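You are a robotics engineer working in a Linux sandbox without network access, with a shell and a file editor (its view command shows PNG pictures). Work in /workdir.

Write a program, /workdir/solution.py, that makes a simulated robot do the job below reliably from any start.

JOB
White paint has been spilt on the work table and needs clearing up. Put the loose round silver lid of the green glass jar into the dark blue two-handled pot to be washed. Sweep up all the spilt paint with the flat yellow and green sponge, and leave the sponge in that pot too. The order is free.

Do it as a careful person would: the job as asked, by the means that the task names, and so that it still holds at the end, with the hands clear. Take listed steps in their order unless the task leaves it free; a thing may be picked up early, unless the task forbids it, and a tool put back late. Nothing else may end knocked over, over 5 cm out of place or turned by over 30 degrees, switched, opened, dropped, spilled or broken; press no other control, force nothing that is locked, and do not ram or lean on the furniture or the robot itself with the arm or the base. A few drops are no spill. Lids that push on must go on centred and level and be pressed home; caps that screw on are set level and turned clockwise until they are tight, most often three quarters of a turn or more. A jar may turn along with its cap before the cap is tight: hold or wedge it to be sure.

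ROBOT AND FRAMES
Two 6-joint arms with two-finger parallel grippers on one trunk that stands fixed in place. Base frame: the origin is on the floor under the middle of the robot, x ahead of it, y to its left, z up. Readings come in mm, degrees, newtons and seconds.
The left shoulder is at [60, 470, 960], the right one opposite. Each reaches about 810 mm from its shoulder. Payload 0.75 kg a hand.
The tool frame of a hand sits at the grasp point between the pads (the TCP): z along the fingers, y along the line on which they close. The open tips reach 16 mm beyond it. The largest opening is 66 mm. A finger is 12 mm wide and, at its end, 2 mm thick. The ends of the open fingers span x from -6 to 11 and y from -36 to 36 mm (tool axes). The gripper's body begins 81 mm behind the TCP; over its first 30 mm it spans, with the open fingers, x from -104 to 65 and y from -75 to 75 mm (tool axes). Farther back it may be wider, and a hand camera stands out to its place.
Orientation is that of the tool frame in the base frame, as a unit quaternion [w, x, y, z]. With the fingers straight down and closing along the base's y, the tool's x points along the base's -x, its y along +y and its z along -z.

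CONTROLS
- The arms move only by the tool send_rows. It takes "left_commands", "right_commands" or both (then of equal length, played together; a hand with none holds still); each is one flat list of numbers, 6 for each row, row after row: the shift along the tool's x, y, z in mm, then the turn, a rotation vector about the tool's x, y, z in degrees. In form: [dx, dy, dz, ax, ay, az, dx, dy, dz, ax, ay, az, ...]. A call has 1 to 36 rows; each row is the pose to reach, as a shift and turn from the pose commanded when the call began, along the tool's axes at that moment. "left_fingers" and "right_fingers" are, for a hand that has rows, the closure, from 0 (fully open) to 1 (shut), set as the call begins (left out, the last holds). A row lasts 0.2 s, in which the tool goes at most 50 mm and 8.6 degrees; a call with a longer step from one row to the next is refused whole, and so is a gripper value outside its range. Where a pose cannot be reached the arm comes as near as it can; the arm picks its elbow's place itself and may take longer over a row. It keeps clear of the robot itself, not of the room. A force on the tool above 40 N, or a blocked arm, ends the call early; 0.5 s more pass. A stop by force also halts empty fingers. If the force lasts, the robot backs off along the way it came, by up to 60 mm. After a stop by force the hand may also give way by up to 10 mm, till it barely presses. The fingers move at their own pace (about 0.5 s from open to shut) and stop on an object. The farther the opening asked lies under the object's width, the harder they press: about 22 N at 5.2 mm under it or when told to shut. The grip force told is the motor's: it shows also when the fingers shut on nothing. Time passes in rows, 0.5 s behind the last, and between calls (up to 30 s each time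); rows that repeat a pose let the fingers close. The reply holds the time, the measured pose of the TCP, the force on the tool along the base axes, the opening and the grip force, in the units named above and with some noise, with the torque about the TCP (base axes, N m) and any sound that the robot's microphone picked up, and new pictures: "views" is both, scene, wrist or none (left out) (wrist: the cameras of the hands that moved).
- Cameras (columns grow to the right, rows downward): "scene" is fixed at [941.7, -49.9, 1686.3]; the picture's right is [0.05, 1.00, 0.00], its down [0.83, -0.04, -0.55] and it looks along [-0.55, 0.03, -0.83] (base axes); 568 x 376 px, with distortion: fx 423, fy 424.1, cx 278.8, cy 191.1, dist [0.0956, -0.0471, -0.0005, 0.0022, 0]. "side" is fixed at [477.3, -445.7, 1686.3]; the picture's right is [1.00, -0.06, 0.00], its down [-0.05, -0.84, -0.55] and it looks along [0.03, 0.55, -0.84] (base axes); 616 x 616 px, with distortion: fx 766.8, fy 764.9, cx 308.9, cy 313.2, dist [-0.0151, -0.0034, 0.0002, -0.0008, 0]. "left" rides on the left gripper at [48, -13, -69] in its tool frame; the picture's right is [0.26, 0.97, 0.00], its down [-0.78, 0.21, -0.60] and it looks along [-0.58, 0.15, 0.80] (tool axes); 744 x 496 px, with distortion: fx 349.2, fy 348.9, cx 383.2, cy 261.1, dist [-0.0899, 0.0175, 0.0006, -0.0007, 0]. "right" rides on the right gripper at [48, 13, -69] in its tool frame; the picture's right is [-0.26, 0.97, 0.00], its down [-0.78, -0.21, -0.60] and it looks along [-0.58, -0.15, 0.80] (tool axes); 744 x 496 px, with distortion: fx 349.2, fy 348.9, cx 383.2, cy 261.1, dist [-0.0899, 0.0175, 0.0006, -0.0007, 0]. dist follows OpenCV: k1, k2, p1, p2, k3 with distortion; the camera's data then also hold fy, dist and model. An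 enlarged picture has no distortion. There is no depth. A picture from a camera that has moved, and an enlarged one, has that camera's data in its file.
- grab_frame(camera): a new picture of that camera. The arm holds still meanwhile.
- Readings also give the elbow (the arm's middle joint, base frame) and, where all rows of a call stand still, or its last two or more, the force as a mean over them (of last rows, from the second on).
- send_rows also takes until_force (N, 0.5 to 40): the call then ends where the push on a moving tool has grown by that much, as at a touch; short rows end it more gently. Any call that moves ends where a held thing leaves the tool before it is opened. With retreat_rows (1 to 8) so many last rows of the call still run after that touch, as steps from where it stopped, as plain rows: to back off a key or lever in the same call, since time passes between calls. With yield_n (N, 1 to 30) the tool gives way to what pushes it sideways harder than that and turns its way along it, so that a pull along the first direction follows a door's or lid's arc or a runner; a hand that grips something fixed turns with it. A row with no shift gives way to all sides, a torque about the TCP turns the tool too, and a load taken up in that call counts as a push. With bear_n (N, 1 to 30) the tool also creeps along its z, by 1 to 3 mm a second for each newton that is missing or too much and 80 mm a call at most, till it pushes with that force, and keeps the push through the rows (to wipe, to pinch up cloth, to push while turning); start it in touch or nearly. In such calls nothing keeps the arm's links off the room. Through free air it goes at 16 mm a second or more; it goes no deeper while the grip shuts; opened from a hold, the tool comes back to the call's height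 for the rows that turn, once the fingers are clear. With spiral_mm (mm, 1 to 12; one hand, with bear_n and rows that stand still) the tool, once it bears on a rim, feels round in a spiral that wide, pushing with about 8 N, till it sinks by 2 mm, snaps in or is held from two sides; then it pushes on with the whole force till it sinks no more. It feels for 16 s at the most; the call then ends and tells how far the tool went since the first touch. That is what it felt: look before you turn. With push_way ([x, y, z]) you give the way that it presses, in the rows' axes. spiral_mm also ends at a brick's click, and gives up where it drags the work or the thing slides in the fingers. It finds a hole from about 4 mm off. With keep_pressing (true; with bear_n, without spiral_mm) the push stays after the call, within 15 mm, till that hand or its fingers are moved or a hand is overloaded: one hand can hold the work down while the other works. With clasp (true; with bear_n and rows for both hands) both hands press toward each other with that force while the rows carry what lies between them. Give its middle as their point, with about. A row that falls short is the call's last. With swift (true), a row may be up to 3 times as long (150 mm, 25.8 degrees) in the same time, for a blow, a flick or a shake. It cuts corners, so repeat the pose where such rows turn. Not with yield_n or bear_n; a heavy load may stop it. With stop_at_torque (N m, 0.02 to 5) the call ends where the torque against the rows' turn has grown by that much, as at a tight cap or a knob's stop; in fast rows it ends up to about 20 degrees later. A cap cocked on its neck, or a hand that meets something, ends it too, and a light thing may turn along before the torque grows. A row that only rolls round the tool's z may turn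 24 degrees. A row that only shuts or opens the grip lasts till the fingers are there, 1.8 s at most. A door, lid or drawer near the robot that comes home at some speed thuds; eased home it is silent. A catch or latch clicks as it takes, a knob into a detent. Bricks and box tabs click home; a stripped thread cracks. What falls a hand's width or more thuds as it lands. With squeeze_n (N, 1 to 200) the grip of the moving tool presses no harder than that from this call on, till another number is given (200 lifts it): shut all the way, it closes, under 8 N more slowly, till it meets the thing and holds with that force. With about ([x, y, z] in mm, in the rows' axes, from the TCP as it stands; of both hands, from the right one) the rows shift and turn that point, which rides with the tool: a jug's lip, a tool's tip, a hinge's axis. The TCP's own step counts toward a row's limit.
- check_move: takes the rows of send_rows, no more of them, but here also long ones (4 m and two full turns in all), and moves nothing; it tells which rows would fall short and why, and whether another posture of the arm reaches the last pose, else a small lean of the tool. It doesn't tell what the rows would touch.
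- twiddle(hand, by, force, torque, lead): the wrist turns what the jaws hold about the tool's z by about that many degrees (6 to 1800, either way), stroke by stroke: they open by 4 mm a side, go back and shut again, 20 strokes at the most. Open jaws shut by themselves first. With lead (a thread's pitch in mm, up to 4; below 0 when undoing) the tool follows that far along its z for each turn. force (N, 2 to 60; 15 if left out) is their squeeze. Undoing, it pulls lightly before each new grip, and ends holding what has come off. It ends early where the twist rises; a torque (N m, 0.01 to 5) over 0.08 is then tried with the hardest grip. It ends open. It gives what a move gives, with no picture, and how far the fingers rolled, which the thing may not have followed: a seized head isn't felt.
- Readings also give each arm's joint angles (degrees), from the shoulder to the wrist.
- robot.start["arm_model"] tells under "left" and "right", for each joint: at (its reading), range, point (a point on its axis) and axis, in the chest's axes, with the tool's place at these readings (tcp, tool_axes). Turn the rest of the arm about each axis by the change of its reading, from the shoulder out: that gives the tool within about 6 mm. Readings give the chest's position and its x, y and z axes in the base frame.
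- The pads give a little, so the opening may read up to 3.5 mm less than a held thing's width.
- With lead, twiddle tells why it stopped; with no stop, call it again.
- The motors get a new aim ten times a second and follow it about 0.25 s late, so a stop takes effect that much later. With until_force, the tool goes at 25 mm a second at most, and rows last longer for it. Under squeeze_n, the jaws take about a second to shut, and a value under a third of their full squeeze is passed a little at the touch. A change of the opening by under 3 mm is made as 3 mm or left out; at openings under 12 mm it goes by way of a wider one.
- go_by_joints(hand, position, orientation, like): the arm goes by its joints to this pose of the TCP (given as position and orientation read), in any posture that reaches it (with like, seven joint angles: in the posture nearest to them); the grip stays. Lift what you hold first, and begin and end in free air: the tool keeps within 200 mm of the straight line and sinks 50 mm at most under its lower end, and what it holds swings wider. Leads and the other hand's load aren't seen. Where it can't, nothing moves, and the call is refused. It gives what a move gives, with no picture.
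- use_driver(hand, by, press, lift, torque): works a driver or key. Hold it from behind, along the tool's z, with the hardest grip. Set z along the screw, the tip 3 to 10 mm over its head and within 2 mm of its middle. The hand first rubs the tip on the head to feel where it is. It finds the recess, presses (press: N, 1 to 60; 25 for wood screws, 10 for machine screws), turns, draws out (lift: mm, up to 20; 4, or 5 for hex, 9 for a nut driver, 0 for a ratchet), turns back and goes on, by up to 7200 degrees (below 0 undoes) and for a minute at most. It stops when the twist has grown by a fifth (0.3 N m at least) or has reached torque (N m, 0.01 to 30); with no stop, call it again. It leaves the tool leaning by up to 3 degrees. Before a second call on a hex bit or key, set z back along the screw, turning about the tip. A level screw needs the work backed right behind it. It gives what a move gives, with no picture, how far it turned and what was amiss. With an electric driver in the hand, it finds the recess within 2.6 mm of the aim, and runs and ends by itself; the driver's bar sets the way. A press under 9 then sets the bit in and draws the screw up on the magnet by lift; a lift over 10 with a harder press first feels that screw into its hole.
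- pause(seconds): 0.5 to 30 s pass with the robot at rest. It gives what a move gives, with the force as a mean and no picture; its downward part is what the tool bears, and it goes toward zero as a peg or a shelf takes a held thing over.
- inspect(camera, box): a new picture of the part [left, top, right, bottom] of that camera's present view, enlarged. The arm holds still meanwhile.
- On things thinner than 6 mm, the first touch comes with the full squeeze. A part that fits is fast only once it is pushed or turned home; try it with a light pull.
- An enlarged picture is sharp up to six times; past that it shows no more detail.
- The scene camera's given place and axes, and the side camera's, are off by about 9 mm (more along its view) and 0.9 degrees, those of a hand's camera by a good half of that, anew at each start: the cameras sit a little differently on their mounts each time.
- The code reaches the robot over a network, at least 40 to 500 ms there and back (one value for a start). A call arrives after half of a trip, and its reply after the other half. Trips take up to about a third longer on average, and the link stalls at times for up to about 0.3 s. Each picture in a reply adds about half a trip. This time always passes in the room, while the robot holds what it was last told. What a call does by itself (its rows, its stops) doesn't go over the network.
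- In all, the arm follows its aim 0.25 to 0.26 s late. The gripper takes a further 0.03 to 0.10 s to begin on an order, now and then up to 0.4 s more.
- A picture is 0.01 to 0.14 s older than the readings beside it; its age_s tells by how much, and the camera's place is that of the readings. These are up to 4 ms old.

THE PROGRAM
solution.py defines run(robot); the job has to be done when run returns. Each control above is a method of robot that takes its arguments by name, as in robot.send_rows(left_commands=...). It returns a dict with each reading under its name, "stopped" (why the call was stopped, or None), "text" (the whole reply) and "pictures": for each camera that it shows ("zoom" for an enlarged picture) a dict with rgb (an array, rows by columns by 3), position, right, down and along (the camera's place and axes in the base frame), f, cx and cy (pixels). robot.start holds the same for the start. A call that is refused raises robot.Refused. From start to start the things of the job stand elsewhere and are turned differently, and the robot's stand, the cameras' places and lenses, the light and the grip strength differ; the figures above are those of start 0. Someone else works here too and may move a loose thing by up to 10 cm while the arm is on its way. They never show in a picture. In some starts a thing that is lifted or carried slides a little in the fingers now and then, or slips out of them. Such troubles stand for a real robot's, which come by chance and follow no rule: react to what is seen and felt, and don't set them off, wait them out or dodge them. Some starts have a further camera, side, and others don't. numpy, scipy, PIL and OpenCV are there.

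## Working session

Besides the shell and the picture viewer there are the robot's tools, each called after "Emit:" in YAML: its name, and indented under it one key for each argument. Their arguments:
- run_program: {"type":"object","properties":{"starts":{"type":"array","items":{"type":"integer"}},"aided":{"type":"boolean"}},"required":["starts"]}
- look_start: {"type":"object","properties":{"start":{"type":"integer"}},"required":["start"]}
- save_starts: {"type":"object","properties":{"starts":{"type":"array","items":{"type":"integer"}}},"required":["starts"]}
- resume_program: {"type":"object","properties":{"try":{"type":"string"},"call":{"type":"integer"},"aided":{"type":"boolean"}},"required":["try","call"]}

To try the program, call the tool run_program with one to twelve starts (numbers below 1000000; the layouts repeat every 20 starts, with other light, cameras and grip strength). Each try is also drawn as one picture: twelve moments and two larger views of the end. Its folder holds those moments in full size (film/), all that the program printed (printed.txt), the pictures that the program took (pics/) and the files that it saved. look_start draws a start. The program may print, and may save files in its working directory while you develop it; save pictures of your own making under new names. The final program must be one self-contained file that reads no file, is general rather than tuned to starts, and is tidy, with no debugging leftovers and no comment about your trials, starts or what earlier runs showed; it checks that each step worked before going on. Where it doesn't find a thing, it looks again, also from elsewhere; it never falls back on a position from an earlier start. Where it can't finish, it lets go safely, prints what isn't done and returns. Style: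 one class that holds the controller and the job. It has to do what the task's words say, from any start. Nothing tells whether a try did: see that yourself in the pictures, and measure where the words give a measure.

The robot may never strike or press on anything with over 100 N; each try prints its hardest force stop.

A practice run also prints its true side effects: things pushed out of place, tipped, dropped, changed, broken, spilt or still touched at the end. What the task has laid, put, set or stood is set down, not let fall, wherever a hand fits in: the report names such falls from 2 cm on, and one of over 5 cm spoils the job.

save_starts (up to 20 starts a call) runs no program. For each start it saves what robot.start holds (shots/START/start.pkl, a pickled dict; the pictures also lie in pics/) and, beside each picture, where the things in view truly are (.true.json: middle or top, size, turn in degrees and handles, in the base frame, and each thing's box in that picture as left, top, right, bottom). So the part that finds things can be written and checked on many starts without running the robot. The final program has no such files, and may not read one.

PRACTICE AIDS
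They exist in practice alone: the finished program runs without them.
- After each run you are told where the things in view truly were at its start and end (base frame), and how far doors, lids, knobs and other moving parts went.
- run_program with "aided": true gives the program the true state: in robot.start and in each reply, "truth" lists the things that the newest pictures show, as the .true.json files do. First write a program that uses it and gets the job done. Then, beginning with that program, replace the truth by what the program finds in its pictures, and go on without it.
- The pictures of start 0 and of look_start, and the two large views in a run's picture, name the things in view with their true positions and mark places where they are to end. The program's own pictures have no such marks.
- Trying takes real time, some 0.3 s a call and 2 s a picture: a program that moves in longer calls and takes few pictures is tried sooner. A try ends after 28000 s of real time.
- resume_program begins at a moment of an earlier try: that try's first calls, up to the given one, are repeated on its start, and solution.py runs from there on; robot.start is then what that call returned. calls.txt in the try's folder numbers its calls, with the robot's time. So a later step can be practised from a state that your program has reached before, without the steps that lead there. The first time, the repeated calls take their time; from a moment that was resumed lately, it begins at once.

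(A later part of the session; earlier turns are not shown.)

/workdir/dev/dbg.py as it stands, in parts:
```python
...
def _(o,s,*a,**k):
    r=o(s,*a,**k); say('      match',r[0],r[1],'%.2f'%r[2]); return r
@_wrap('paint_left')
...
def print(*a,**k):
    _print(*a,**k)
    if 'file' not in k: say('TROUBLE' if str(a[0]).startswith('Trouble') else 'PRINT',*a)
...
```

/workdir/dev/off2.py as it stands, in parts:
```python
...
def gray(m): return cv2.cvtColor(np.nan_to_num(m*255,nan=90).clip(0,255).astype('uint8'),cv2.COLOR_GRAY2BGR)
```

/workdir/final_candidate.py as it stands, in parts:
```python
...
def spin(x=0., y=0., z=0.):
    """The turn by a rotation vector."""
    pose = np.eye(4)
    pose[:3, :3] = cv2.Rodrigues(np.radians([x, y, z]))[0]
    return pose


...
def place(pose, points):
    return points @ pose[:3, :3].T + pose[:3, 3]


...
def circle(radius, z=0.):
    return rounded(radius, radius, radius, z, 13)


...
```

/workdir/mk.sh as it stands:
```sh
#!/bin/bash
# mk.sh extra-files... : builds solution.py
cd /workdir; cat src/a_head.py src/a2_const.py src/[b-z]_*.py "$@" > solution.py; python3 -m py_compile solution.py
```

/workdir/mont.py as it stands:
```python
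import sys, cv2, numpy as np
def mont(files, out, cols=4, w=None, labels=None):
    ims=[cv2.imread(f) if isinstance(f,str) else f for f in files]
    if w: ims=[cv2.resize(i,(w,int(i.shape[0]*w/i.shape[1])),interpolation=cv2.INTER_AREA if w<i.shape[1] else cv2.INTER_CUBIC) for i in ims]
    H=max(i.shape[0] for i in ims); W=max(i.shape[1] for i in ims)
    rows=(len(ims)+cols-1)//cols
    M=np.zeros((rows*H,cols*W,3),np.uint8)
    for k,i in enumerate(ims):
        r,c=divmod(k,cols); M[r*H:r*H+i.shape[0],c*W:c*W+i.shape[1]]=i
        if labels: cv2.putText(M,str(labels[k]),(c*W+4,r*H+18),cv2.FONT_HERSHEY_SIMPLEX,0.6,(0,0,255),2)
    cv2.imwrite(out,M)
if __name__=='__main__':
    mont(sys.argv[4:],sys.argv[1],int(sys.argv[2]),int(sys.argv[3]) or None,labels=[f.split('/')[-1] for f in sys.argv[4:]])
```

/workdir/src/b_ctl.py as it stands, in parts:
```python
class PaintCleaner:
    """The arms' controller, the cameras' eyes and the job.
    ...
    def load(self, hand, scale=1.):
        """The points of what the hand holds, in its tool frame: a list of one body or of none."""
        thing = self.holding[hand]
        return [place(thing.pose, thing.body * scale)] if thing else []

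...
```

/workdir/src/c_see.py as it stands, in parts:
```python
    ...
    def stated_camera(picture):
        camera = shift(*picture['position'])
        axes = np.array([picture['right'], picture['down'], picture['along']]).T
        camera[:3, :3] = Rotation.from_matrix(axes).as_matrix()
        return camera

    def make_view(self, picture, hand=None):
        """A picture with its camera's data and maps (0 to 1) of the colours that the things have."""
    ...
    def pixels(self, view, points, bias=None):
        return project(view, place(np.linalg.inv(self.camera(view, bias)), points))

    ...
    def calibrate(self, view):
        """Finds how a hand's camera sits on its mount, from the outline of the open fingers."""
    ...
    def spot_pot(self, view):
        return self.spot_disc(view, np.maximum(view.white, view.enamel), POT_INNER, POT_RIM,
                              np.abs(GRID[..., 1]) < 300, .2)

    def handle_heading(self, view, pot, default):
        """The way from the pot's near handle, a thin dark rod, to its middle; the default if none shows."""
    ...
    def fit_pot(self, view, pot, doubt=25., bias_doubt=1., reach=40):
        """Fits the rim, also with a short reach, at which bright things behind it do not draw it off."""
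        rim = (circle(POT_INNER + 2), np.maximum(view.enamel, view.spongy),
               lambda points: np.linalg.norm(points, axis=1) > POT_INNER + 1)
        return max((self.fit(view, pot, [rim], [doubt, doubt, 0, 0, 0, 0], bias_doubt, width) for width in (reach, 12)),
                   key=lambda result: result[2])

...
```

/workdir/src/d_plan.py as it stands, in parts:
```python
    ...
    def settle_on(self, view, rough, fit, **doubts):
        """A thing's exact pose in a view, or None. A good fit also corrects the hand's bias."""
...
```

Emit:
run_program:
  starts: [481920,573041,664182,755263,846344,937425,128506,219687,310768,401849,592930,683011]

```text
start 481920: the program ran to its end; ended at 360 s after 130 calls; force stops 0; side effects: none; picture: runs/034_start481920/film.png
truly, at the start (base frame, mm): jar lid middle [590.0, 180.0, 867.0], turned 90.0 degrees; enamel dye pot middle [611.0, 17.0, 910.0], turned 174.0 degrees; sponge middle [600.0, -140.0, 876.0]
truly, at the end (base frame, mm): jar lid middle [627.0, -20.0, 871.0], turned 96.0 degrees; enamel dye pot middle [609.0, 23.0, 910.0], turned 175.0 degrees; sponge middle [619.0, 37.0, 896.0]; pigment jar middle [714.0, 214.0, 914.0], turned 19.0 degrees; coat button middle [800.0, -335.0, 862.0], turned 142.0 degrees; coat button middle [800.0, -370.0, 862.0], turned 56.0 degrees; badge blank middle [810.0, -220.0, 863.0], turned -90.0 degrees; coat button middle [835.0, -335.0, 862.0], turned -48.0 degrees; plywood hang tag middle [800.0, 179.0, 862.0], turned -101.0 degrees; coat button middle [835.0, -370.0, 862.0], turned 165.0 degrees; plywood hang tag middle [850.0, 209.0, 862.0], turned -79.0 degrees; embossing folder middle [840.0, 420.0, 862.0], turned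 90.0 degrees; badge blank middle [840.0, -145.0, 863.0], turned -90.0 degrees; badge blank middle [810.0, -70.0, 863.0], turned -90.0 degrees; plywood hang tag middle [900.0, 239.0, 862.0], turned -75.0 degrees; leather fob middle [800.0, -550.0, 863.0], turned 90.0 degrees
The job is done.

start 573041: the program ran to its end; ended at 479 s after 184 calls; force stops 0; side effects: dye pot was pushed out of place; picture: runs/034_start573041/film.png
truly, at the start (base frame, mm): jar lid middle [590.0, 230.0, 867.0], turned 90.0 degrees; enamel dye pot middle [655.0, 70.0, 910.0], turned -180.0 degrees; sponge middle [632.0, -85.0, 876.0]
truly, at the end (base frame, mm): jar lid middle [644.0, 111.0, 871.0], turned 67.0 degrees; enamel dye pot middle [594.0, 107.0, 910.0], turned 174.0 degrees; sponge middle [593.0, 87.0, 896.0]; pigment jar middle [757.0, 335.0, 914.0], turned -41.0 degrees; coat button middle [800.0, -320.0, 862.0], turned 56.0 degrees; coat button middle [800.0, -285.0, 862.0], turned 142.0 degrees; plywood hang tag middle [800.0, 229.0, 862.0], turned -101.0 degrees; coat button middle [835.0, -320.0, 862.0], turned 165.0 degrees; coat button middle [835.0, -285.0, 862.0], turned -48.0 degrees; badge blank middle [810.0, -170.0, 863.0], turned -90.0 degrees; plywood hang tag middle [850.0, 259.0, 862.0], turned -79.0 degrees; leather fob middle [800.0, -500.0, 863.0], turned 90.0 degrees; embossing folder middle [840.0, 470.0, 862.0], turned 90.0 degrees; leather fob middle [845.0, -480.0, 863.0], turned 87.0 degrees; plywood hang tag middle [900.0, 289.0, 862.0], turned -75.0 degrees; badge blank middle [840.0, -95.0, 863.0], turned -90.0 degrees
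truly, parts that move: hole punch ram slides from 0 (shut) to 42 (open) mm: -0 at the start, -0 to -0 on the way, -0 at the end; hole punch lever turns from 0 (shut) to 43 (open) degrees: -0 at the start, -0 to -0 on the way, -0 at the end; badge press ram slides from 0 (shut) to 42 (open) mm: -0 at the start, -0 to -0 on the way, -0 at the end
Trouble: the pot is not where it was.
Trouble: the pot is not where it was.
Trouble: the pot is not where it was.
Trouble: the pot is not where it was.
Trouble: the pot is not where it was.
Trouble: the pot is not where it was.
Trouble: the pot is not where it was.
Not done: the pot is not back in its place.

start 664182: the program ran to its end; ended at 398 s after 135 calls; force stops 0; side effects: none; picture: runs/034_start664182/film.png
truly, at the start (base frame, mm): jar lid middle [590.0, 230.0, 867.0], turned 90.0 degrees; enamel dye pot middle [643.0, 54.0, 910.0], turned 1.0 degrees; sponge middle [600.0, -90.0, 876.0]
truly, at the end (base frame, mm): jar lid middle [687.0, 76.0, 871.0], turned 70.0 degrees; enamel dye pot middle [640.0, 71.0, 910.0], turned 6.0 degrees; sponge middle [640.0, 50.0, 897.0]; pigment jar middle [687.0, 413.0, 914.0], turned -90.0 degrees; coat button middle [800.0, -285.0, 862.0], turned 142.0 degrees; coat button middle [800.0, -320.0, 862.0], turned 56.0 degrees; plywood hang tag middle [800.0, 229.0, 862.0], turned -101.0 degrees; coat button middle [835.0, -285.0, 862.0], turned -48.0 degrees; coat button middle [835.0, -320.0, 862.0], turned 165.0 degrees; badge blank middle [810.0, -170.0, 863.0], turned -90.0 degrees; plywood hang tag middle [850.0, 259.0, 862.0], turned -79.0 degrees; leather fob middle [800.0, -500.0, 863.0], turned 90.0 degrees; embossing folder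 middle [840.0, 470.0, 862.0], turned 90.0 degrees; plywood hang tag middle [900.0, 289.0, 862.0], turned -75.0 degrees; leather fob middle [845.0, -480.0, 863.0], turned 87.0 degrees; badge blank middle [840.0, -95.0, 863.0], turned -90.0 degrees
truly, parts that move: hole punch ram slides from 0 (shut) to 42 (open) mm: -0 at the start, -0 to -0 on the way, -0 at the end; hole punch lever turns from 0 (shut) to 43 (open) degrees: -0 at the start, -0 to -0 on the way, -0 at the end
Trouble: the lid does not show in the pot.
The job is done.

start 755263: the program ran to its end; ended at 341 s after 114 calls; force stops 0; side effects: none; picture: runs/034_start755263/film.png
truly, at the start (base frame, mm): jar lid middle [590.0, 280.0, 867.0], turned 90.0 degrees; enamel dye pot middle [655.0, 120.0, 910.0], turned -180.0 degrees; sponge middle [586.0, -32.0, 876.0]
truly, at the end (base frame, mm): jar lid middle [691.0, 86.0, 871.0], turned 77.0 degrees; enamel dye pot middle [651.0, 115.0, 910.0], turned 178.0 degrees; sponge middle [649.0, 114.0, 906.0]; pigment jar middle [691.0, 316.0, 914.0], turned 164.0 degrees; plywood hang tag middle [800.0, 279.0, 862.0], turned -101.0 degrees; coat button middle [800.0, -270.0, 862.0], turned 56.0 degrees; coat button middle [800.0, -235.0, 862.0], turned 142.0 degrees; coat button middle [835.0, -270.0, 862.0], turned 165.0 degrees; coat button middle [835.0, -235.0, 862.0], turned -48.0 degrees; plywood hang tag middle [850.0, 309.0, 862.0], turned -79.0 degrees; leather fob middle [800.0, -450.0, 863.0], turned 90.0 degrees; badge blank middle [810.0, -120.0, 863.0], turned -90.0 degrees; leather fob middle [845.0, -430.0, 863.0], turned 87.0 degrees; plywood hang tag middle [900.0, 339.0, 862.0], turned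 -75.0 degrees; leather fob middle [890.0, -410.0, 863.0], turned 101.0 degrees; embossing folder middle [840.0, 520.0, 862.0], turned 90.0 degrees
truly, parts that move: badge press ram slides from 0 (shut) to 42 (open) mm: -0 at the start, -0 to -0 on the way, -0 at the end
The job is done.

start 846344: the program ran to its end; ended at 340 s after 125 calls; force stops 0; side effects: none; picture: runs/034_start846344/film.png
truly, at the start (base frame, mm): jar lid middle [590.0, 230.0, 867.0], turned 90.0 degrees; enamel dye pot middle [636.0, 70.0, 910.0], turned 2.0 degrees; sponge middle [600.0, -90.0, 876.0]
truly, at the end (base frame, mm): jar lid middle [677.0, 77.0, 871.0], turned 79.0 degrees; enamel dye pot middle [634.0, 66.0, 910.0], turned -1.0 degrees; sponge middle [638.0, 50.0, 896.0]; pigment jar middle [740.0, 355.0, 914.0], turned 76.0 degrees; coat button middle [800.0, -285.0, 862.0], turned 142.0 degrees; coat button middle [800.0, -320.0, 862.0], turned 56.0 degrees; plywood hang tag middle [800.0, 229.0, 862.0], turned -101.0 degrees; coat button middle [835.0, -285.0, 862.0], turned -48.0 degrees; coat button middle [835.0, -320.0, 862.0], turned 165.0 degrees; badge blank middle [810.0, -170.0, 863.0], turned -90.0 degrees; plywood hang tag middle [850.0, 259.0, 862.0], turned -79.0 degrees; leather fob middle [800.0, -500.0, 863.0], turned 90.0 degrees; embossing folder middle [840.0, 470.0, 862.0], turned 90.0 degrees; plywood hang tag middle [900.0, 289.0, 862.0], turned -75.0 degrees; leather fob middle [845.0, -480.0, 863.0], turned 87.0 degrees; badge blank middle [840.0, -95.0, 863.0], turned -90.0 degrees
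truly, parts that move: hole punch ram slides from 0 (shut) to 42 (open) mm: -0 at the start, -0 to -0 on the way, -0 at the end; hole punch lever turns from 0 (shut) to 43 (open) degrees: -0 at the start, -0 to -0 on the way, -0 at the end
The job is done.

start 937425: the program ran to its end; ended at 396 s after 127 calls; force stops 0; side effects: none; picture: runs/034_start937425/film.png
truly, at the start (base frame, mm): jar lid middle [590.0, 230.0, 867.0], turned 90.0 degrees; enamel dye pot middle [655.0, 70.0, 910.0], turned -180.0 degrees; sponge middle [600.0, -90.0, 876.0]
truly, at the end (base frame, mm): jar lid middle [698.0, 75.0, 871.0], turned 74.0 degrees; enamel dye pot middle [651.0, 75.0, 910.0], turned 179.0 degrees; sponge middle [637.0, 56.0, 896.0]; pigment jar middle [722.0, 470.0, 914.0], turned -10.0 degrees; coat button middle [800.0, -285.0, 862.0], turned 142.0 degrees; coat button middle [800.0, -320.0, 862.0], turned 56.0 degrees; plywood hang tag middle [800.0, 229.0, 862.0], turned -101.0 degrees; coat button middle [835.0, -285.0, 862.0], turned -48.0 degrees; coat button middle [835.0, -320.0, 862.0], turned 165.0 degrees; badge blank middle [810.0, -170.0, 863.0], turned -90.0 degrees; plywood hang tag middle [850.0, 259.0, 862.0], turned -79.0 degrees; leather fob middle [800.0, -500.0, 863.0], turned 90.0 degrees; embossing folder middle [840.0, 470.0, 862.0], turned 90.0 degrees; leather fob middle [845.0, -480.0, 863.0], turned 87.0 degrees; plywood hang tag middle [900.0, 289.0, 862.0], turned -75.0 degrees; badge blank middle [840.0, -95.0, 863.0], turned -90.0 degrees
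The job is done.

start 128506: the program ran to its end; ended at 433 s after 156 calls; force stops 0; side effects: none; picture: runs/034_start128506/film.png
truly, at the start (base frame, mm): jar lid middle [590.0, 230.0, 867.0], turned 90.0 degrees; enamel dye pot middle [655.0, 70.0, 910.0], turned -180.0 degrees; sponge middle [638.0, -85.0, 876.0]
truly, at the end (base frame, mm): jar lid middle [725.0, 122.0, 871.0], turned 89.0 degrees; enamel dye pot middle [682.0, 111.0, 910.0], turned 180.0 degrees; sponge middle [687.0, 93.0, 897.0]; pigment jar middle [604.0, 450.0, 914.0], turned -80.0 degrees; coat button middle [800.0, -285.0, 862.0], turned 142.0 degrees; coat button middle [800.0, -320.0, 862.0], turned 56.0 degrees; plywood hang tag middle [800.0, 229.0, 862.0], turned -101.0 degrees; coat button middle [835.0, -285.0, 862.0], turned -48.0 degrees; coat button middle [835.0, -320.0, 862.0], turned 165.0 degrees; badge blank middle [810.0, -170.0, 863.0], turned -90.0 degrees; plywood hang tag middle [850.0, 259.0, 862.0], turned -79.0 degrees; leather fob middle [800.0, -500.0, 863.0], turned 90.0 degrees; embossing folder middle [840.0, 470.0, 862.0], turned 90.0 degrees; plywood hang tag middle [900.0, 289.0, 862.0], turned -75.0 degrees; leather fob middle [845.0, -480.0, 863.0], turned 87.0 degrees; badge blank middle [840.0, -95.0, 863.0], turned -90.0 degrees
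truly, parts that move: hole punch ram slides from 0 (shut) to 42 (open) mm: -0 at the start, -0 to -0 on the way, -0 at the end; hole punch lever turns from 0 (shut) to 43 (open) degrees: -0 at the start, -0 to -0 on the way, -0 at the end; badge press ram slides from 0 (shut) to 42 (open) mm: -0 at the start, -0 to -0 on the way, -0 at the end
Trouble: the pot is not where it was.
Trouble: the right hand does not reach the handle.
The job is done.

start 219687: the program ran to its end; ended at 430 s after 165 calls; force stops 0; side effects: none; picture: runs/034_start219687/film.png
truly, at the start (base frame, mm): jar lid middle [590.0, 230.0, 867.0], turned 90.0 degrees; enamel dye pot middle [682.0, 67.0, 910.0], turned -178.0 degrees; sponge middle [600.0, -90.0, 876.0]
truly, at the end (base frame, mm): jar lid middle [720.0, 84.0, 871.0], turned 83.0 degrees; enamel dye pot middle [679.0, 67.0, 910.0], turned -180.0 degrees; sponge middle [683.0, 50.0, 896.0]; pigment jar middle [693.0, 395.0, 914.0], turned 125.0 degrees; coat button middle [800.0, -285.0, 862.0], turned 142.0 degrees; coat button middle [800.0, -320.0, 862.0], turned 56.0 degrees; plywood hang tag middle [800.0, 229.0, 862.0], turned -101.0 degrees; coat button middle [835.0, -285.0, 862.0], turned -48.0 degrees; coat button middle [835.0, -320.0, 862.0], turned 165.0 degrees; badge blank middle [810.0, -170.0, 863.0], turned -90.0 degrees; plywood hang tag middle [850.0, 259.0, 862.0], turned -79.0 degrees; leather fob middle [800.0, -500.0, 863.0], turned 90.0 degrees; embossing folder middle [840.0, 470.0, 862.0], turned 90.0 degrees; plywood hang tag middle [900.0, 289.0, 862.0], turned -75.0 degrees; leather fob middle [845.0, -480.0, 863.0], turned 87.0 degrees; badge blank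 middle [840.0, -95.0, 863.0], turned -90.0 degrees
truly, parts that move: snap press ram slides from 0 (shut) to 42 (open) mm: -0 at the start, -0 to -0 on the way, -0 at the end
Trouble: the pot is not where it was.
Trouble: the pot is not where it was.
Trouble: the pot is not where it was.
The job is done.

start 310768: the program ran to its end; ended at 338 s after 128 calls; force stops 0; side effects: none; picture: runs/034_start310768/film.png
truly, at the start (base frame, mm): jar lid middle [590.0, 230.0, 867.0], turned 90.0 degrees; enamel dye pot middle [639.0, 71.0, 910.0], turned -174.0 degrees; sponge middle [600.0, -90.0, 876.0]
truly, at the end (base frame, mm): jar lid middle [657.0, 22.0, 871.0], turned 74.0 degrees; enamel dye pot middle [633.0, 69.0, 910.0], turned -176.0 degrees; sponge middle [653.0, 82.0, 896.0]; pigment jar middle [624.0, 331.0, 914.0], turned 86.0 degrees; coat button middle [800.0, -285.0, 862.0], turned 142.0 degrees; coat button middle [800.0, -320.0, 862.0], turned 56.0 degrees; plywood hang tag middle [800.0, 229.0, 862.0], turned -101.0 degrees; coat button middle [835.0, -285.0, 862.0], turned -48.0 degrees; coat button middle [835.0, -320.0, 862.0], turned 165.0 degrees; badge blank middle [810.0, -170.0, 863.0], turned -90.0 degrees; plywood hang tag middle [850.0, 259.0, 862.0], turned -79.0 degrees; leather fob middle [800.0, -500.0, 863.0], turned 90.0 degrees; embossing folder middle [840.0, 470.0, 862.0], turned 90.0 degrees; leather fob middle [845.0, -480.0, 863.0], turned 87.0 degrees; plywood hang tag middle [900.0, 289.0, 862.0], turned -75.0 degrees; badge blank middle [840.0, -95.0, 863.0], turned -90.0 degrees
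The job is done.

start 401849: the program ran to its end; ended at 378 s after 126 calls; force stops 0; side effects: none; picture: runs/034_start401849/film.png
truly, at the start (base frame, mm): jar lid middle [590.0, 230.0, 867.0], turned 90.0 degrees; enamel dye pot middle [655.0, 70.0, 910.0], turned -180.0 degrees; sponge middle [642.0, -82.0, 876.0]
truly, at the end (base frame, mm): jar lid middle [680.0, 32.0, 871.0], turned 87.0 degrees; enamel dye pot middle [651.0, 75.0, 910.0], turned -178.0 degrees; sponge middle [667.0, 96.0, 896.0]; pigment jar middle [717.0, 352.0, 914.0], turned -158.0 degrees; coat button middle [800.0, -285.0, 862.0], turned 142.0 degrees; coat button middle [800.0, -320.0, 862.0], turned 56.0 degrees; plywood hang tag middle [800.0, 229.0, 862.0], turned -101.0 degrees; coat button middle [835.0, -285.0, 862.0], turned -48.0 degrees; coat button middle [835.0, -320.0, 862.0], turned 165.0 degrees; badge blank middle [810.0, -170.0, 863.0], turned -90.0 degrees; plywood hang tag middle [850.0, 259.0, 862.0], turned -79.0 degrees; leather fob middle [800.0, -500.0, 863.0], turned 90.0 degrees; embossing folder middle [840.0, 470.0, 862.0], turned 90.0 degrees; plywood hang tag middle [900.0, 289.0, 862.0], turned -75.0 degrees; leather fob middle [845.0, -480.0, 863.0], turned 87.0 degrees; badge blank middle [840.0, -95.0, 863.0], turned -90.0 degrees
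truly, parts that move: badge press ram slides from 0 (shut) to 42 (open) mm: -0 at the start, -0 to -0 on the way, -0 at the end
The job is done.

start 592930: the program ran to its end; ended at 360 s after 132 calls; force stops 0; side effects: none; picture: runs/034_start592930/film.png
truly, at the start (base frame, mm): jar lid middle [590.0, 180.0, 867.0], turned 90.0 degrees; enamel dye pot middle [634.0, 4.0, 910.0], turned 0.0 degrees; sponge middle [641.0, -144.0, 876.0]
truly, at the end (base frame, mm): jar lid middle [674.0, -27.0, 871.0], turned 89.0 degrees; enamel dye pot middle [630.0, 2.0, 910.0], turned -1.0 degrees; sponge middle [622.0, 1.0, 905.0]; pigment jar middle [698.0, 431.0, 914.0], turned 109.0 degrees; coat button middle [800.0, -335.0, 862.0], turned 142.0 degrees; coat button middle [800.0, -370.0, 862.0], turned 56.0 degrees; badge blank middle [810.0, -220.0, 863.0], turned -90.0 degrees; plywood hang tag middle [800.0, 179.0, 862.0], turned -101.0 degrees; coat button middle [835.0, -335.0, 862.0], turned -48.0 degrees; coat button middle [835.0, -370.0, 862.0], turned 165.0 degrees; plywood hang tag middle [850.0, 209.0, 862.0], turned -79.0 degrees; embossing folder middle [840.0, 420.0, 862.0], turned 90.0 degrees; badge blank middle [840.0, -145.0, 863.0], turned -90.0 degrees; badge blank middle [810.0, -70.0, 863.0], turned -90.0 degrees; plywood hang tag middle [900.0, 239.0, 862.0], turned -75.0 degrees; leather fob middle [800.0, -550.0, 863.0], turned 90.0 degrees
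truly, parts that move: badge press ram slides from 0 (shut) to 42 (open) mm: -0 at the start, -0 to -0 on the way, -0 at the end; snap press ram slides from 0 (shut) to 42 (open) mm: -0 at the start, -0 to -0 on the way, -0 at the end
The job is done.

start 683011: the program ran to its end; ended at 402 s after 140 calls; force stops 0; side effects: none; picture: runs/034_start683011/film.png
truly, at the start (base frame, mm): jar lid middle [590.0, 230.0, 867.0], turned 90.0 degrees; enamel dye pot middle [655.0, 70.0, 910.0], turned -180.0 degrees; sponge middle [600.0, -90.0, 876.0]
truly, at the end (base frame, mm): jar lid middle [697.0, 78.0, 871.0], turned 76.0 degrees; enamel dye pot middle [649.0, 71.0, 910.0], turned 178.0 degrees; sponge middle [652.0, 55.0, 897.0]; pigment jar middle [682.0, 437.0, 914.0], turned -67.0 degrees; coat button middle [800.0, -285.0, 862.0], turned 142.0 degrees; coat button middle [800.0, -320.0, 862.0], turned 56.0 degrees; plywood hang tag middle [800.0, 229.0, 862.0], turned -101.0 degrees; coat button middle [835.0, -285.0, 862.0], turned -48.0 degrees; coat button middle [835.0, -320.0, 862.0], turned 165.0 degrees; badge blank middle [810.0, -170.0, 863.0], turned -90.0 degrees; plywood hang tag middle [850.0, 259.0, 862.0], turned -79.0 degrees; leather fob middle [800.0, -500.0, 863.0], turned 90.0 degrees; embossing folder middle [840.0, 470.0, 862.0], turned 90.0 degrees; leather fob middle [845.0, -480.0, 863.0], turned 87.0 degrees; plywood hang tag middle [900.0, 289.0, 862.0], turned -75.0 degrees; badge blank middle [840.0, -95.0, 863.0], turned -90.0 degrees
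truly, parts that move: hole punch ram slides from 0 (shut) to 42 (open) mm: -0 at the start, -0 to -0 on the way, -0 at the end; hole punch lever turns from 0 (shut) to 43 (open) degrees: -0 at the start, -0 to -0 on the way, -0 at the end
The job is done.
```

```bash
cd /workdir && python3 - <<'E'
p='/workdir/src/h_job.py'; s=open(p).read().lstrip('\n'); open(p,'w').write(s)
E
head -3 src/h_job.py; ./mk.sh dev/dbg.py; ls runs/034_start573041/pics | tail -30 | tr '\n' ' '
```

```text
    # ---- The job

    def put_lid_in_pot(self):
148_left.json 148_left.png 156_left.json 156_left.png 164_left.json 164_left.png 168_left.json 168_left.png 174_left.json 174_left.png 178_left.json 178_left.png 184_left.json 184_left.png 187_left.json 187_left.png 194_left.json 194_left.png 197_left.json 197_left.png 204_left.json 204_left.png 207_left.json 207_left.png 214_left.json 214_left.png 217_left.json 217_left.png 224_left.json 224_left.png 
```

Emit:
run_program:
  starts: [573041,219687,664182,128506]

```text
start 573041: the program ran to its end; ended at 0 s after 1 calls; force stops 0; side effects: none; picture: runs/035_start573041/film.png
truly, at the start (base frame, mm): jar lid middle [590.0, 230.0, 867.0], turned 90.0 degrees; enamel dye pot middle [655.0, 70.0, 910.0], turned -180.0 degrees; sponge middle [632.0, -85.0, 876.0]
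truly, at the end (base frame, mm): jar lid middle [590.0, 230.0, 867.0], turned 90.0 degrees; enamel dye pot middle [655.0, 70.0, 910.0], turned -180.0 degrees; sponge middle [632.0, -85.0, 876.0]
EXC TypeError('PaintCleaner.best_match() takes 3 positional arguments but 4 were given') [('run', 1213), ('do_job', 1198), ('attempt', 1188), ('find_pot', 827), ('<genexpr>', 827), ('pot_guesses', 820), ('spot_pot', 564), ('spot_disc', 556)]

start 219687: the program ran to its end; ended at 0 s after 1 calls; force stops 0; side effects: none; picture: runs/035_start219687/film.png
truly, at the start (base frame, mm): jar lid middle [590.0, 230.0, 867.0], turned 90.0 degrees; enamel dye pot middle [682.0, 67.0, 910.0], turned -178.0 degrees; sponge middle [600.0, -90.0, 876.0]
truly, at the end (base frame, mm): jar lid middle [590.0, 230.0, 867.0], turned 90.0 degrees; enamel dye pot middle [682.0, 67.0, 910.0], turned -178.0 degrees; sponge middle [600.0, -90.0, 876.0]
EXC TypeError('PaintCleaner.best_match() takes 3 positional arguments but 4 were given') [('run', 1213), ('do_job', 1198), ('attempt', 1188), ('find_pot', 827), ('<genexpr>', 827), ('pot_guesses', 820), ('spot_pot', 564), ('spot_disc', 556)]

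start 664182: the program ran to its end; ended at 1 s after 1 calls; force stops 0; side effects: none; picture: runs/035_start664182/film.png
truly, at the start (base frame, mm): jar lid middle [590.0, 230.0, 867.0], turned 90.0 degrees; enamel dye pot middle [643.0, 54.0, 910.0], turned 1.0 degrees; sponge middle [600.0, -90.0, 876.0]
truly, at the end (base frame, mm): jar lid middle [590.0, 230.0, 867.0], turned 90.0 degrees; enamel dye pot middle [643.0, 54.0, 910.0], turned 1.0 degrees; sponge middle [600.0, -90.0, 876.0]
EXC TypeError('PaintCleaner.best_match() takes 3 positional arguments but 4 were given') [('run', 1213), ('do_job', 1198), ('attempt', 1188), ('find_pot', 827), ('<genexpr>', 827), ('pot_guesses', 820), ('spot_pot', 564), ('spot_disc', 556)]

start 128506: the program ran to its end; ended at 1 s after 1 calls; force stops 0; side effects: none; picture: runs/035_start128506/film.png
truly, at the start (base frame, mm): jar lid middle [590.0, 230.0, 867.0], turned 90.0 degrees; enamel dye pot middle [655.0, 70.0, 910.0], turned -180.0 degrees; sponge middle [638.0, -85.0, 876.0]
truly, at the end (base frame, mm): jar lid middle [590.0, 230.0, 867.0], turned 90.0 degrees; enamel dye pot middle [655.0, 70.0, 910.0], turned -180.0 degrees; sponge middle [638.0, -85.0, 876.0]
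EXC TypeError('PaintCleaner.best_match() takes 3 positional arguments but 4 were given') [('run', 1213), ('do_job', 1198), ('attempt', 1188), ('find_pot', 827), ('<genexpr>', 827), ('pot_guesses', 820), ('spot_pot', 564), ('spot_disc', 556)]
```

```bash
cd /workdir && sed -i "s/r=o(s,\*a,\*\*k); say('      match'/r=o(*a,**k); say('      match'/" dev/dbg.py && grep -n "match'" dev/dbg.py && ./mk.sh dev/dbg.py
```

```text
40:@_wrap('best_match')
42:    r=o(*a,**k); say('      match',r[0],r[1],'%.2f'%r[2]); return r
```

Emit:
run_program:
  starts: [573041,219687,664182,128506]

```text
start 573041: the program ran to its end; ended at 354 s after 126 calls; force stops 0; side effects: none; picture: runs/036_start573041/film.png
truly, at the start (base frame, mm): jar lid middle [590.0, 230.0, 867.0], turned 90.0 degrees; enamel dye pot middle [655.0, 70.0, 910.0], turned -180.0 degrees; sponge middle [632.0, -85.0, 876.0]
truly, at the end (base frame, mm): jar lid middle [657.0, 14.0, 871.0], turned 76.0 degrees; enamel dye pot middle [650.0, 73.0, 910.0], turned 180.0 degrees; sponge middle [660.0, 71.0, 896.0]; pigment jar middle [757.0, 335.0, 914.0], turned -41.0 degrees; coat button middle [800.0, -320.0, 862.0], turned 56.0 degrees; coat button middle [800.0, -285.0, 862.0], turned 142.0 degrees; plywood hang tag middle [800.0, 229.0, 862.0], turned -101.0 degrees; coat button middle [835.0, -320.0, 862.0], turned 165.0 degrees; coat button middle [835.0, -285.0, 862.0], turned -48.0 degrees; badge blank middle [810.0, -170.0, 863.0], turned -90.0 degrees; plywood hang tag middle [850.0, 259.0, 862.0], turned -79.0 degrees; leather fob middle [800.0, -500.0, 863.0], turned 90.0 degrees; leather fob middle [845.0, -480.0, 863.0], turned 87.0 degrees; plywood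 hang tag middle [900.0, 289.0, 862.0], turned -75.0 degrees; badge blank middle [840.0, -95.0, 863.0], turned -90.0 degrees; leather fob middle [890.0, -460.0, 863.0], turned 101.0 degrees
The job is done.

start 219687: the program ran to its end; ended at 384 s after 138 calls; force stops 0; side effects: none; picture: runs/036_start219687/film.png
truly, at the start (base frame, mm): jar lid middle [590.0, 230.0, 867.0], turned 90.0 degrees; enamel dye pot middle [682.0, 67.0, 910.0], turned -178.0 degrees; sponge middle [600.0, -90.0, 876.0]
truly, at the end (base frame, mm): jar lid middle [715.0, 27.0, 871.0], turned 92.0 degrees; enamel dye pot middle [682.0, 66.0, 910.0], turned -179.0 degrees; sponge middle [681.0, 68.0, 906.0]; pigment jar middle [693.0, 395.0, 914.0], turned 125.0 degrees; coat button middle [800.0, -285.0, 862.0], turned 142.0 degrees; coat button middle [800.0, -320.0, 862.0], turned 56.0 degrees; plywood hang tag middle [800.0, 229.0, 862.0], turned -101.0 degrees; coat button middle [835.0, -285.0, 862.0], turned -48.0 degrees; coat button middle [835.0, -320.0, 862.0], turned 165.0 degrees; badge blank middle [810.0, -170.0, 863.0], turned -90.0 degrees; plywood hang tag middle [850.0, 259.0, 862.0], turned -79.0 degrees; leather fob middle [800.0, -500.0, 863.0], turned 90.0 degrees; embossing folder middle [840.0, 470.0, 862.0], turned 90.0 degrees; plywood hang tag middle [900.0, 289.0, 862.0], turned -75.0 degrees; leather fob middle [845.0, -480.0, 863.0], turned 87.0 degrees; badge blank middle [840.0, -95.0, 863.0], turned -90.0 degrees
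The job is done.

start 664182: the program ran to its end; ended at 396 s after 134 calls; force stops 0; side effects: none; picture: runs/036_start664182/film.png
truly, at the start (base frame, mm): jar lid middle [590.0, 230.0, 867.0], turned 90.0 degrees; enamel dye pot middle [643.0, 54.0, 910.0], turned 1.0 degrees; sponge middle [600.0, -90.0, 876.0]
truly, at the end (base frame, mm): jar lid middle [687.0, 72.0, 871.0], turned 72.0 degrees; enamel dye pot middle [637.0, 63.0, 910.0], turned 2.0 degrees; sponge middle [640.0, 44.0, 896.0]; pigment jar middle [687.0, 413.0, 914.0], turned -90.0 degrees; coat button middle [800.0, -285.0, 862.0], turned 142.0 degrees; coat button middle [800.0, -320.0, 862.0], turned 56.0 degrees; plywood hang tag middle [800.0, 229.0, 862.0], turned -101.0 degrees; coat button middle [835.0, -285.0, 862.0], turned -48.0 degrees; coat button middle [835.0, -320.0, 862.0], turned 165.0 degrees; badge blank middle [810.0, -170.0, 863.0], turned -90.0 degrees; plywood hang tag middle [850.0, 259.0, 862.0], turned -79.0 degrees; leather fob middle [800.0, -500.0, 863.0], turned 90.0 degrees; embossing folder middle [840.0, 470.0, 862.0], turned 90.0 degrees; plywood hang tag middle [900.0, 289.0, 862.0], turned -75.0 degrees; leather fob middle [845.0, -480.0, 863.0], turned 87.0 degrees; badge blank middle [840.0, -95.0, 863.0], turned -90.0 degrees
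truly, parts that move: hole punch ram slides from 0 (shut) to 42 (open) mm: -0 at the start, -0 to -0 on the way, -0 at the end; hole punch lever turns from 0 (shut) to 43 (open) degrees: -0 at the start, -0 to -0 on the way, -0 at the end
Trouble: the lid does not show in the pot.
The job is done.

start 128506: the program ran to its end; ended at 369 s after 127 calls; force stops 0; side effects: none; picture: runs/036_start128506/film.png
truly, at the start (base frame, mm): jar lid middle [590.0, 230.0, 867.0], turned 90.0 degrees; enamel dye pot middle [655.0, 70.0, 910.0], turned -180.0 degrees; sponge middle [638.0, -85.0, 876.0]
truly, at the end (base frame, mm): jar lid middle [704.0, 70.0, 871.0], turned 77.0 degrees; enamel dye pot middle [650.0, 69.0, 910.0], turned 180.0 degrees; sponge middle [650.0, 50.0, 897.0]; pigment jar middle [604.0, 450.0, 914.0], turned -80.0 degrees; coat button middle [800.0, -285.0, 862.0], turned 142.0 degrees; coat button middle [800.0, -320.0, 862.0], turned 56.0 degrees; plywood hang tag middle [800.0, 229.0, 862.0], turned -101.0 degrees; coat button middle [835.0, -285.0, 862.0], turned -48.0 degrees; coat button middle [835.0, -320.0, 862.0], turned 165.0 degrees; badge blank middle [810.0, -170.0, 863.0], turned -90.0 degrees; plywood hang tag middle [850.0, 259.0, 862.0], turned -79.0 degrees; leather fob middle [800.0, -500.0, 863.0], turned 90.0 degrees; embossing folder middle [840.0, 470.0, 862.0], turned 90.0 degrees; plywood hang tag middle [900.0, 289.0, 862.0], turned -75.0 degrees; leather fob middle [845.0, -480.0, 863.0], turned 87.0 degrees; badge blank middle [840.0, -95.0, 863.0], turned -90.0 degrees
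truly, parts that move: hole punch ram slides from 0 (shut) to 42 (open) mm: -0 at the start, -0 to -0 on the way, -0 at the end; hole punch lever turns from 0 (shut) to 43 (open) degrees: -0 at the start, -0 to -0 on the way, -0 at the end; badge press ram slides from 0 (shut) to 42 (open) mm: -0 at the start, -0 to -0 on the way, -0 at the end
The job is done.
```

```bash
cd /workdir && ls runs/034_start573041/ ; ls runs/034_start573041/pics/*.png | xargs -n1 basename | tr '\n' ' '; echo; tail -42 runs/034_start573041/calls.txt | cut -c1-170; cat runs/034_start573041/pics/168_left.json; cd runs/034_start573041/pics; python3 /workdir/mont.py /workdir/view/a.png 3 620 156_left.png 164_left.png 168_left.png 174_left.png 178_left.png 217_left.png
```

```text
calls.txt
film
film.png
pics
printed.txt
solution.py
000_left.png 000_right.png 000_scene.png 000_side.png 001_scene.png 003_left.png 006_left.png 009_left.png 013_left.png 022_left.png 024_left.png 027_left.png 030_left.png 034_left.png 045_left.png 048_left.png 051_left.png 054_left.png 061_left.png 070_left.png 073_right.png 075_right.png 078_right.png 082_left.png 092_left.png 094_right.png 097_right.png 099_right.png 101_right.png 103_right.png 122_left.png 124_zoom.png 126_left.png 137_left.png 138_zoom.png 141_left.png 146_left.png 148_left.png 156_left.png 164_left.png 168_left.png 174_left.png 178_left.png 184_left.png 187_left.png 194_left.png 197_left.png 204_left.png 207_left.png 214_left.png 217_left.png 224_left.png 
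143 388.2 s send_rows
144 389.7 s send_rows
145 394.0 s send_rows
146 394.9 s send_rows
147 397.9 s send_rows
148 402.0 s send_rows
149 402.9 s send_rows
150 404.9 s send_rows
151 406.6 s send_rows
152 408.0 s send_rows
153 409.5 s send_rows
154 413.9 s send_rows
155 414.8 s send_rows
156 417.5 s send_rows
157 421.6 s send_rows
158 422.5 s send_rows
159 424.5 s send_rows
160 426.0 s send_rows
161 427.5 s send_rows
162 429.0 s send_rows
163 433.3 s send_rows
164 434.2 s send_rows
165 436.9 s send_rows
166 441.0 s send_rows
167 441.9 s send_rows
168 443.8 s send_rows
169 445.5 s send_rows
170 447.0 s send_rows
171 448.5 s send_rows
172 452.9 s send_rows
173 453.8 s send_rows
174 456.4 s send_rows
175 460.4 s send_rows
176 461.3 s send_rows
177 463.3 s send_rows
178 465.0 s send_rows
179 466.4 s send_rows
180 467.9 s send_rows
181 472.3 s send_rows
182 473.2 s send_rows
183 477.0 s send_rows
184 478.9 s send_rows
{"position": [408.4, 197.9, 1037.3], "right": [0.907, 0.155, 0.3916], "down": [-0.2387, -0.5768, 0.7813], "along": [0.347, -0.8021, -0.486], "f": 349.2, "cx": 383.2, "cy": 261.1, "fy": 348.9, "dist": [-0.0899, 0.0175, 0.0006, -0.0007, 0], "model": "radial", "age_s": 0.049}
```

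View /workdir/view/a.png

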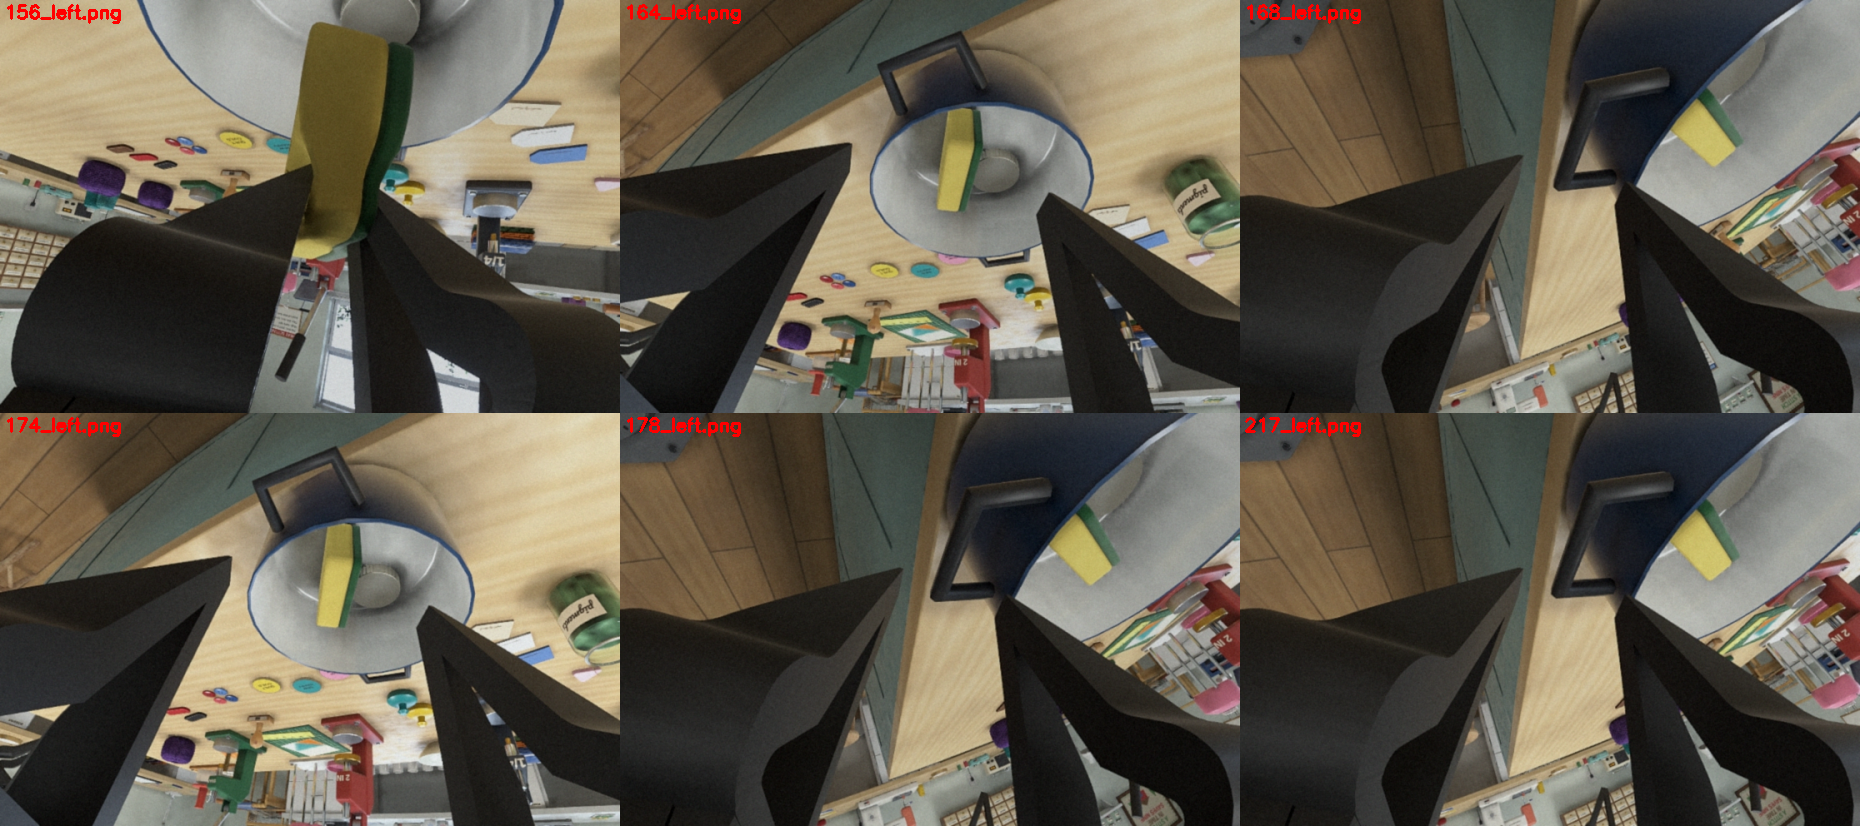

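```bash
cd /workdir && cat > dev/off3.py <<'E'
# rebuild views of a try that has no log, from its pictures
from dev.off2 import *
import json
from PIL import Image
def pic(run,n,cam='left'):
    d=json.load(open('/workdir/runs/%s/pics/%03d_%s.json'%(run,n,cam))); d['rgb']=np.array(Image.open('/workdir/runs/%s/pics/%03d_%s.png'%(run,n,cam)).convert('RGB')); return d
def set_pose(c,hand,p,width):
    T=c.stated_camera(p)@np.linalg.inv(c.stated_mount[hand]); r=dict(c.reading)
    r[hand+'_position']=T[:3,3].tolist(); r[hand+'_orientation']=np.roll(Rotation.from_matrix(T[:3,:3]).as_quat(),1).tolist(); r[hand+'_grip_width']=width; c.reading=r
def view_of(c,run,n,width=66.,hand='left'):
    p=pic(run,n,hand); set_pose(c,hand,p,width); v=c.make_view(p,hand); v.pic=p; return v
def fresh(run,ns=(3,6,9)):
    c=PaintCleaner(SimpleNamespace(start=ST))
    for n in ns: c.calibrate(view_of(c,run,n))
    return c
def overview(c,run,n):
    c.bias['left'][:2]=0; v=view_of(c,run,n); c.pot_view=v; p=c.settle_on(v,c.spot_pot(v),c.fit_pot,bias_doubt=2.)
    if p is not None: c.pot_heading=c.handle_heading(v,p,c.pot_heading); c.pot=p@spin(z=c.pot_heading or 0)
    return p
def entry(c,v): return dict(pic=v.pic,hand=v.hand,reading=c.reading,bias={h:b.copy() for h,b in c.bias.items()},mount=dict(c.mount),pot=c.pot,holding=dict(c.holding),more=dict(wood_colours={h:list(x) for h,x in c.wood_colours.items()}))
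E
cat > dev/t_c1.py <<'E'
from dev.off3 import *
run='034_start573041'; c=fresh(run); out=[]; E=[]
for a,b in ((164,168),(174,178),(184,187),(194,197),(214,217)):
    overview(c,run,a); v=view_of(c,run,b,34.); E.append(entry(c,v))
    P,bi,q=c.fit_pot(v,c.pot,6.,.5,30); print(a,c.pot[:2,3],c.pot_heading,'d',P[:3,3]-c.pot[:3,3],bi,q)
    im=np.ascontiguousarray(v.pic['rgb'][...,::-1]); g=gray(np.maximum(v.enamel,v.spongy))
    for x in c.pixels(v,place(P,circle(93)),bi): cv2.circle(im,tuple(np.round(x).astype(int).tolist()),2,(0,0,255),-1)
    for x in c.pixels(v,place(c.pot,circle(93))): cv2.circle(im,tuple(np.round(x).astype(int).tolist()),2,(0,255,0),-1)
    out+=[im,g]
pickle.dump(E,open('/workdir/dev/conf_573041.pkl','wb'))
mont(out[:4],'/workdir/view/a.png',2,744)
E
python3 -m dev.t_c1; ls runs/034_start219687/pics/*.png | xargs -n1 basename | tr '\n' ' '
```

```text
164 [590.5 109. ] -6 d [-14.    6.6   0. ] [  0.    0.  -16.    0.1  -1.5   0. ] 0.9
174 [591.1 109.2] -4 d [-16.    6.6   0. ] [  0.    0.  -17.3   0.1  -1.7   0. ] 0.9166666666666666
184 [590.8 109.2] -6 d [-15.2   6.1   0. ] [  0.    0.  -17.    0.2  -1.7   0. ] 0.9215686274509803
194 [590.9 108.8] -4 d [-17.1   7.4   0. ] [  0.    0.  -18.    0.2  -1.8   0. ] 0.9166666666666666
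214 [591.  108.6] -4 d [-17.    7.7   0. ] [  0.    0.  -17.9   0.1  -1.8   0. ] 0.9183673469387755
000_left.png 000_right.png 000_scene.png 000_side.png 001_scene.png 004_left.png 006_left.png 009_left.png 013_left.png 024_left.png 027_left.png 029_left.png 032_left.png 035_left.png 037_left.png 046_right.png 051_right.png 057_right.png 060_right.png 064_right.png 071_right.png 073_right.png 077_right.png 083_right.png 085_right.png 089_right.png 100_right.png 103_left.png 112_left.png 115_right.png 117_right.png 119_right.png 122_right.png 124_right.png 126_right.png 128_right.png 130_right.png 148_left.png 149_zoom.png 151_left.png 162_left.png 163_zoom.png 165_left.png 170_left.png 172_left.png 180_left.png 188_left.png 191_left.png 200_left.png 
```

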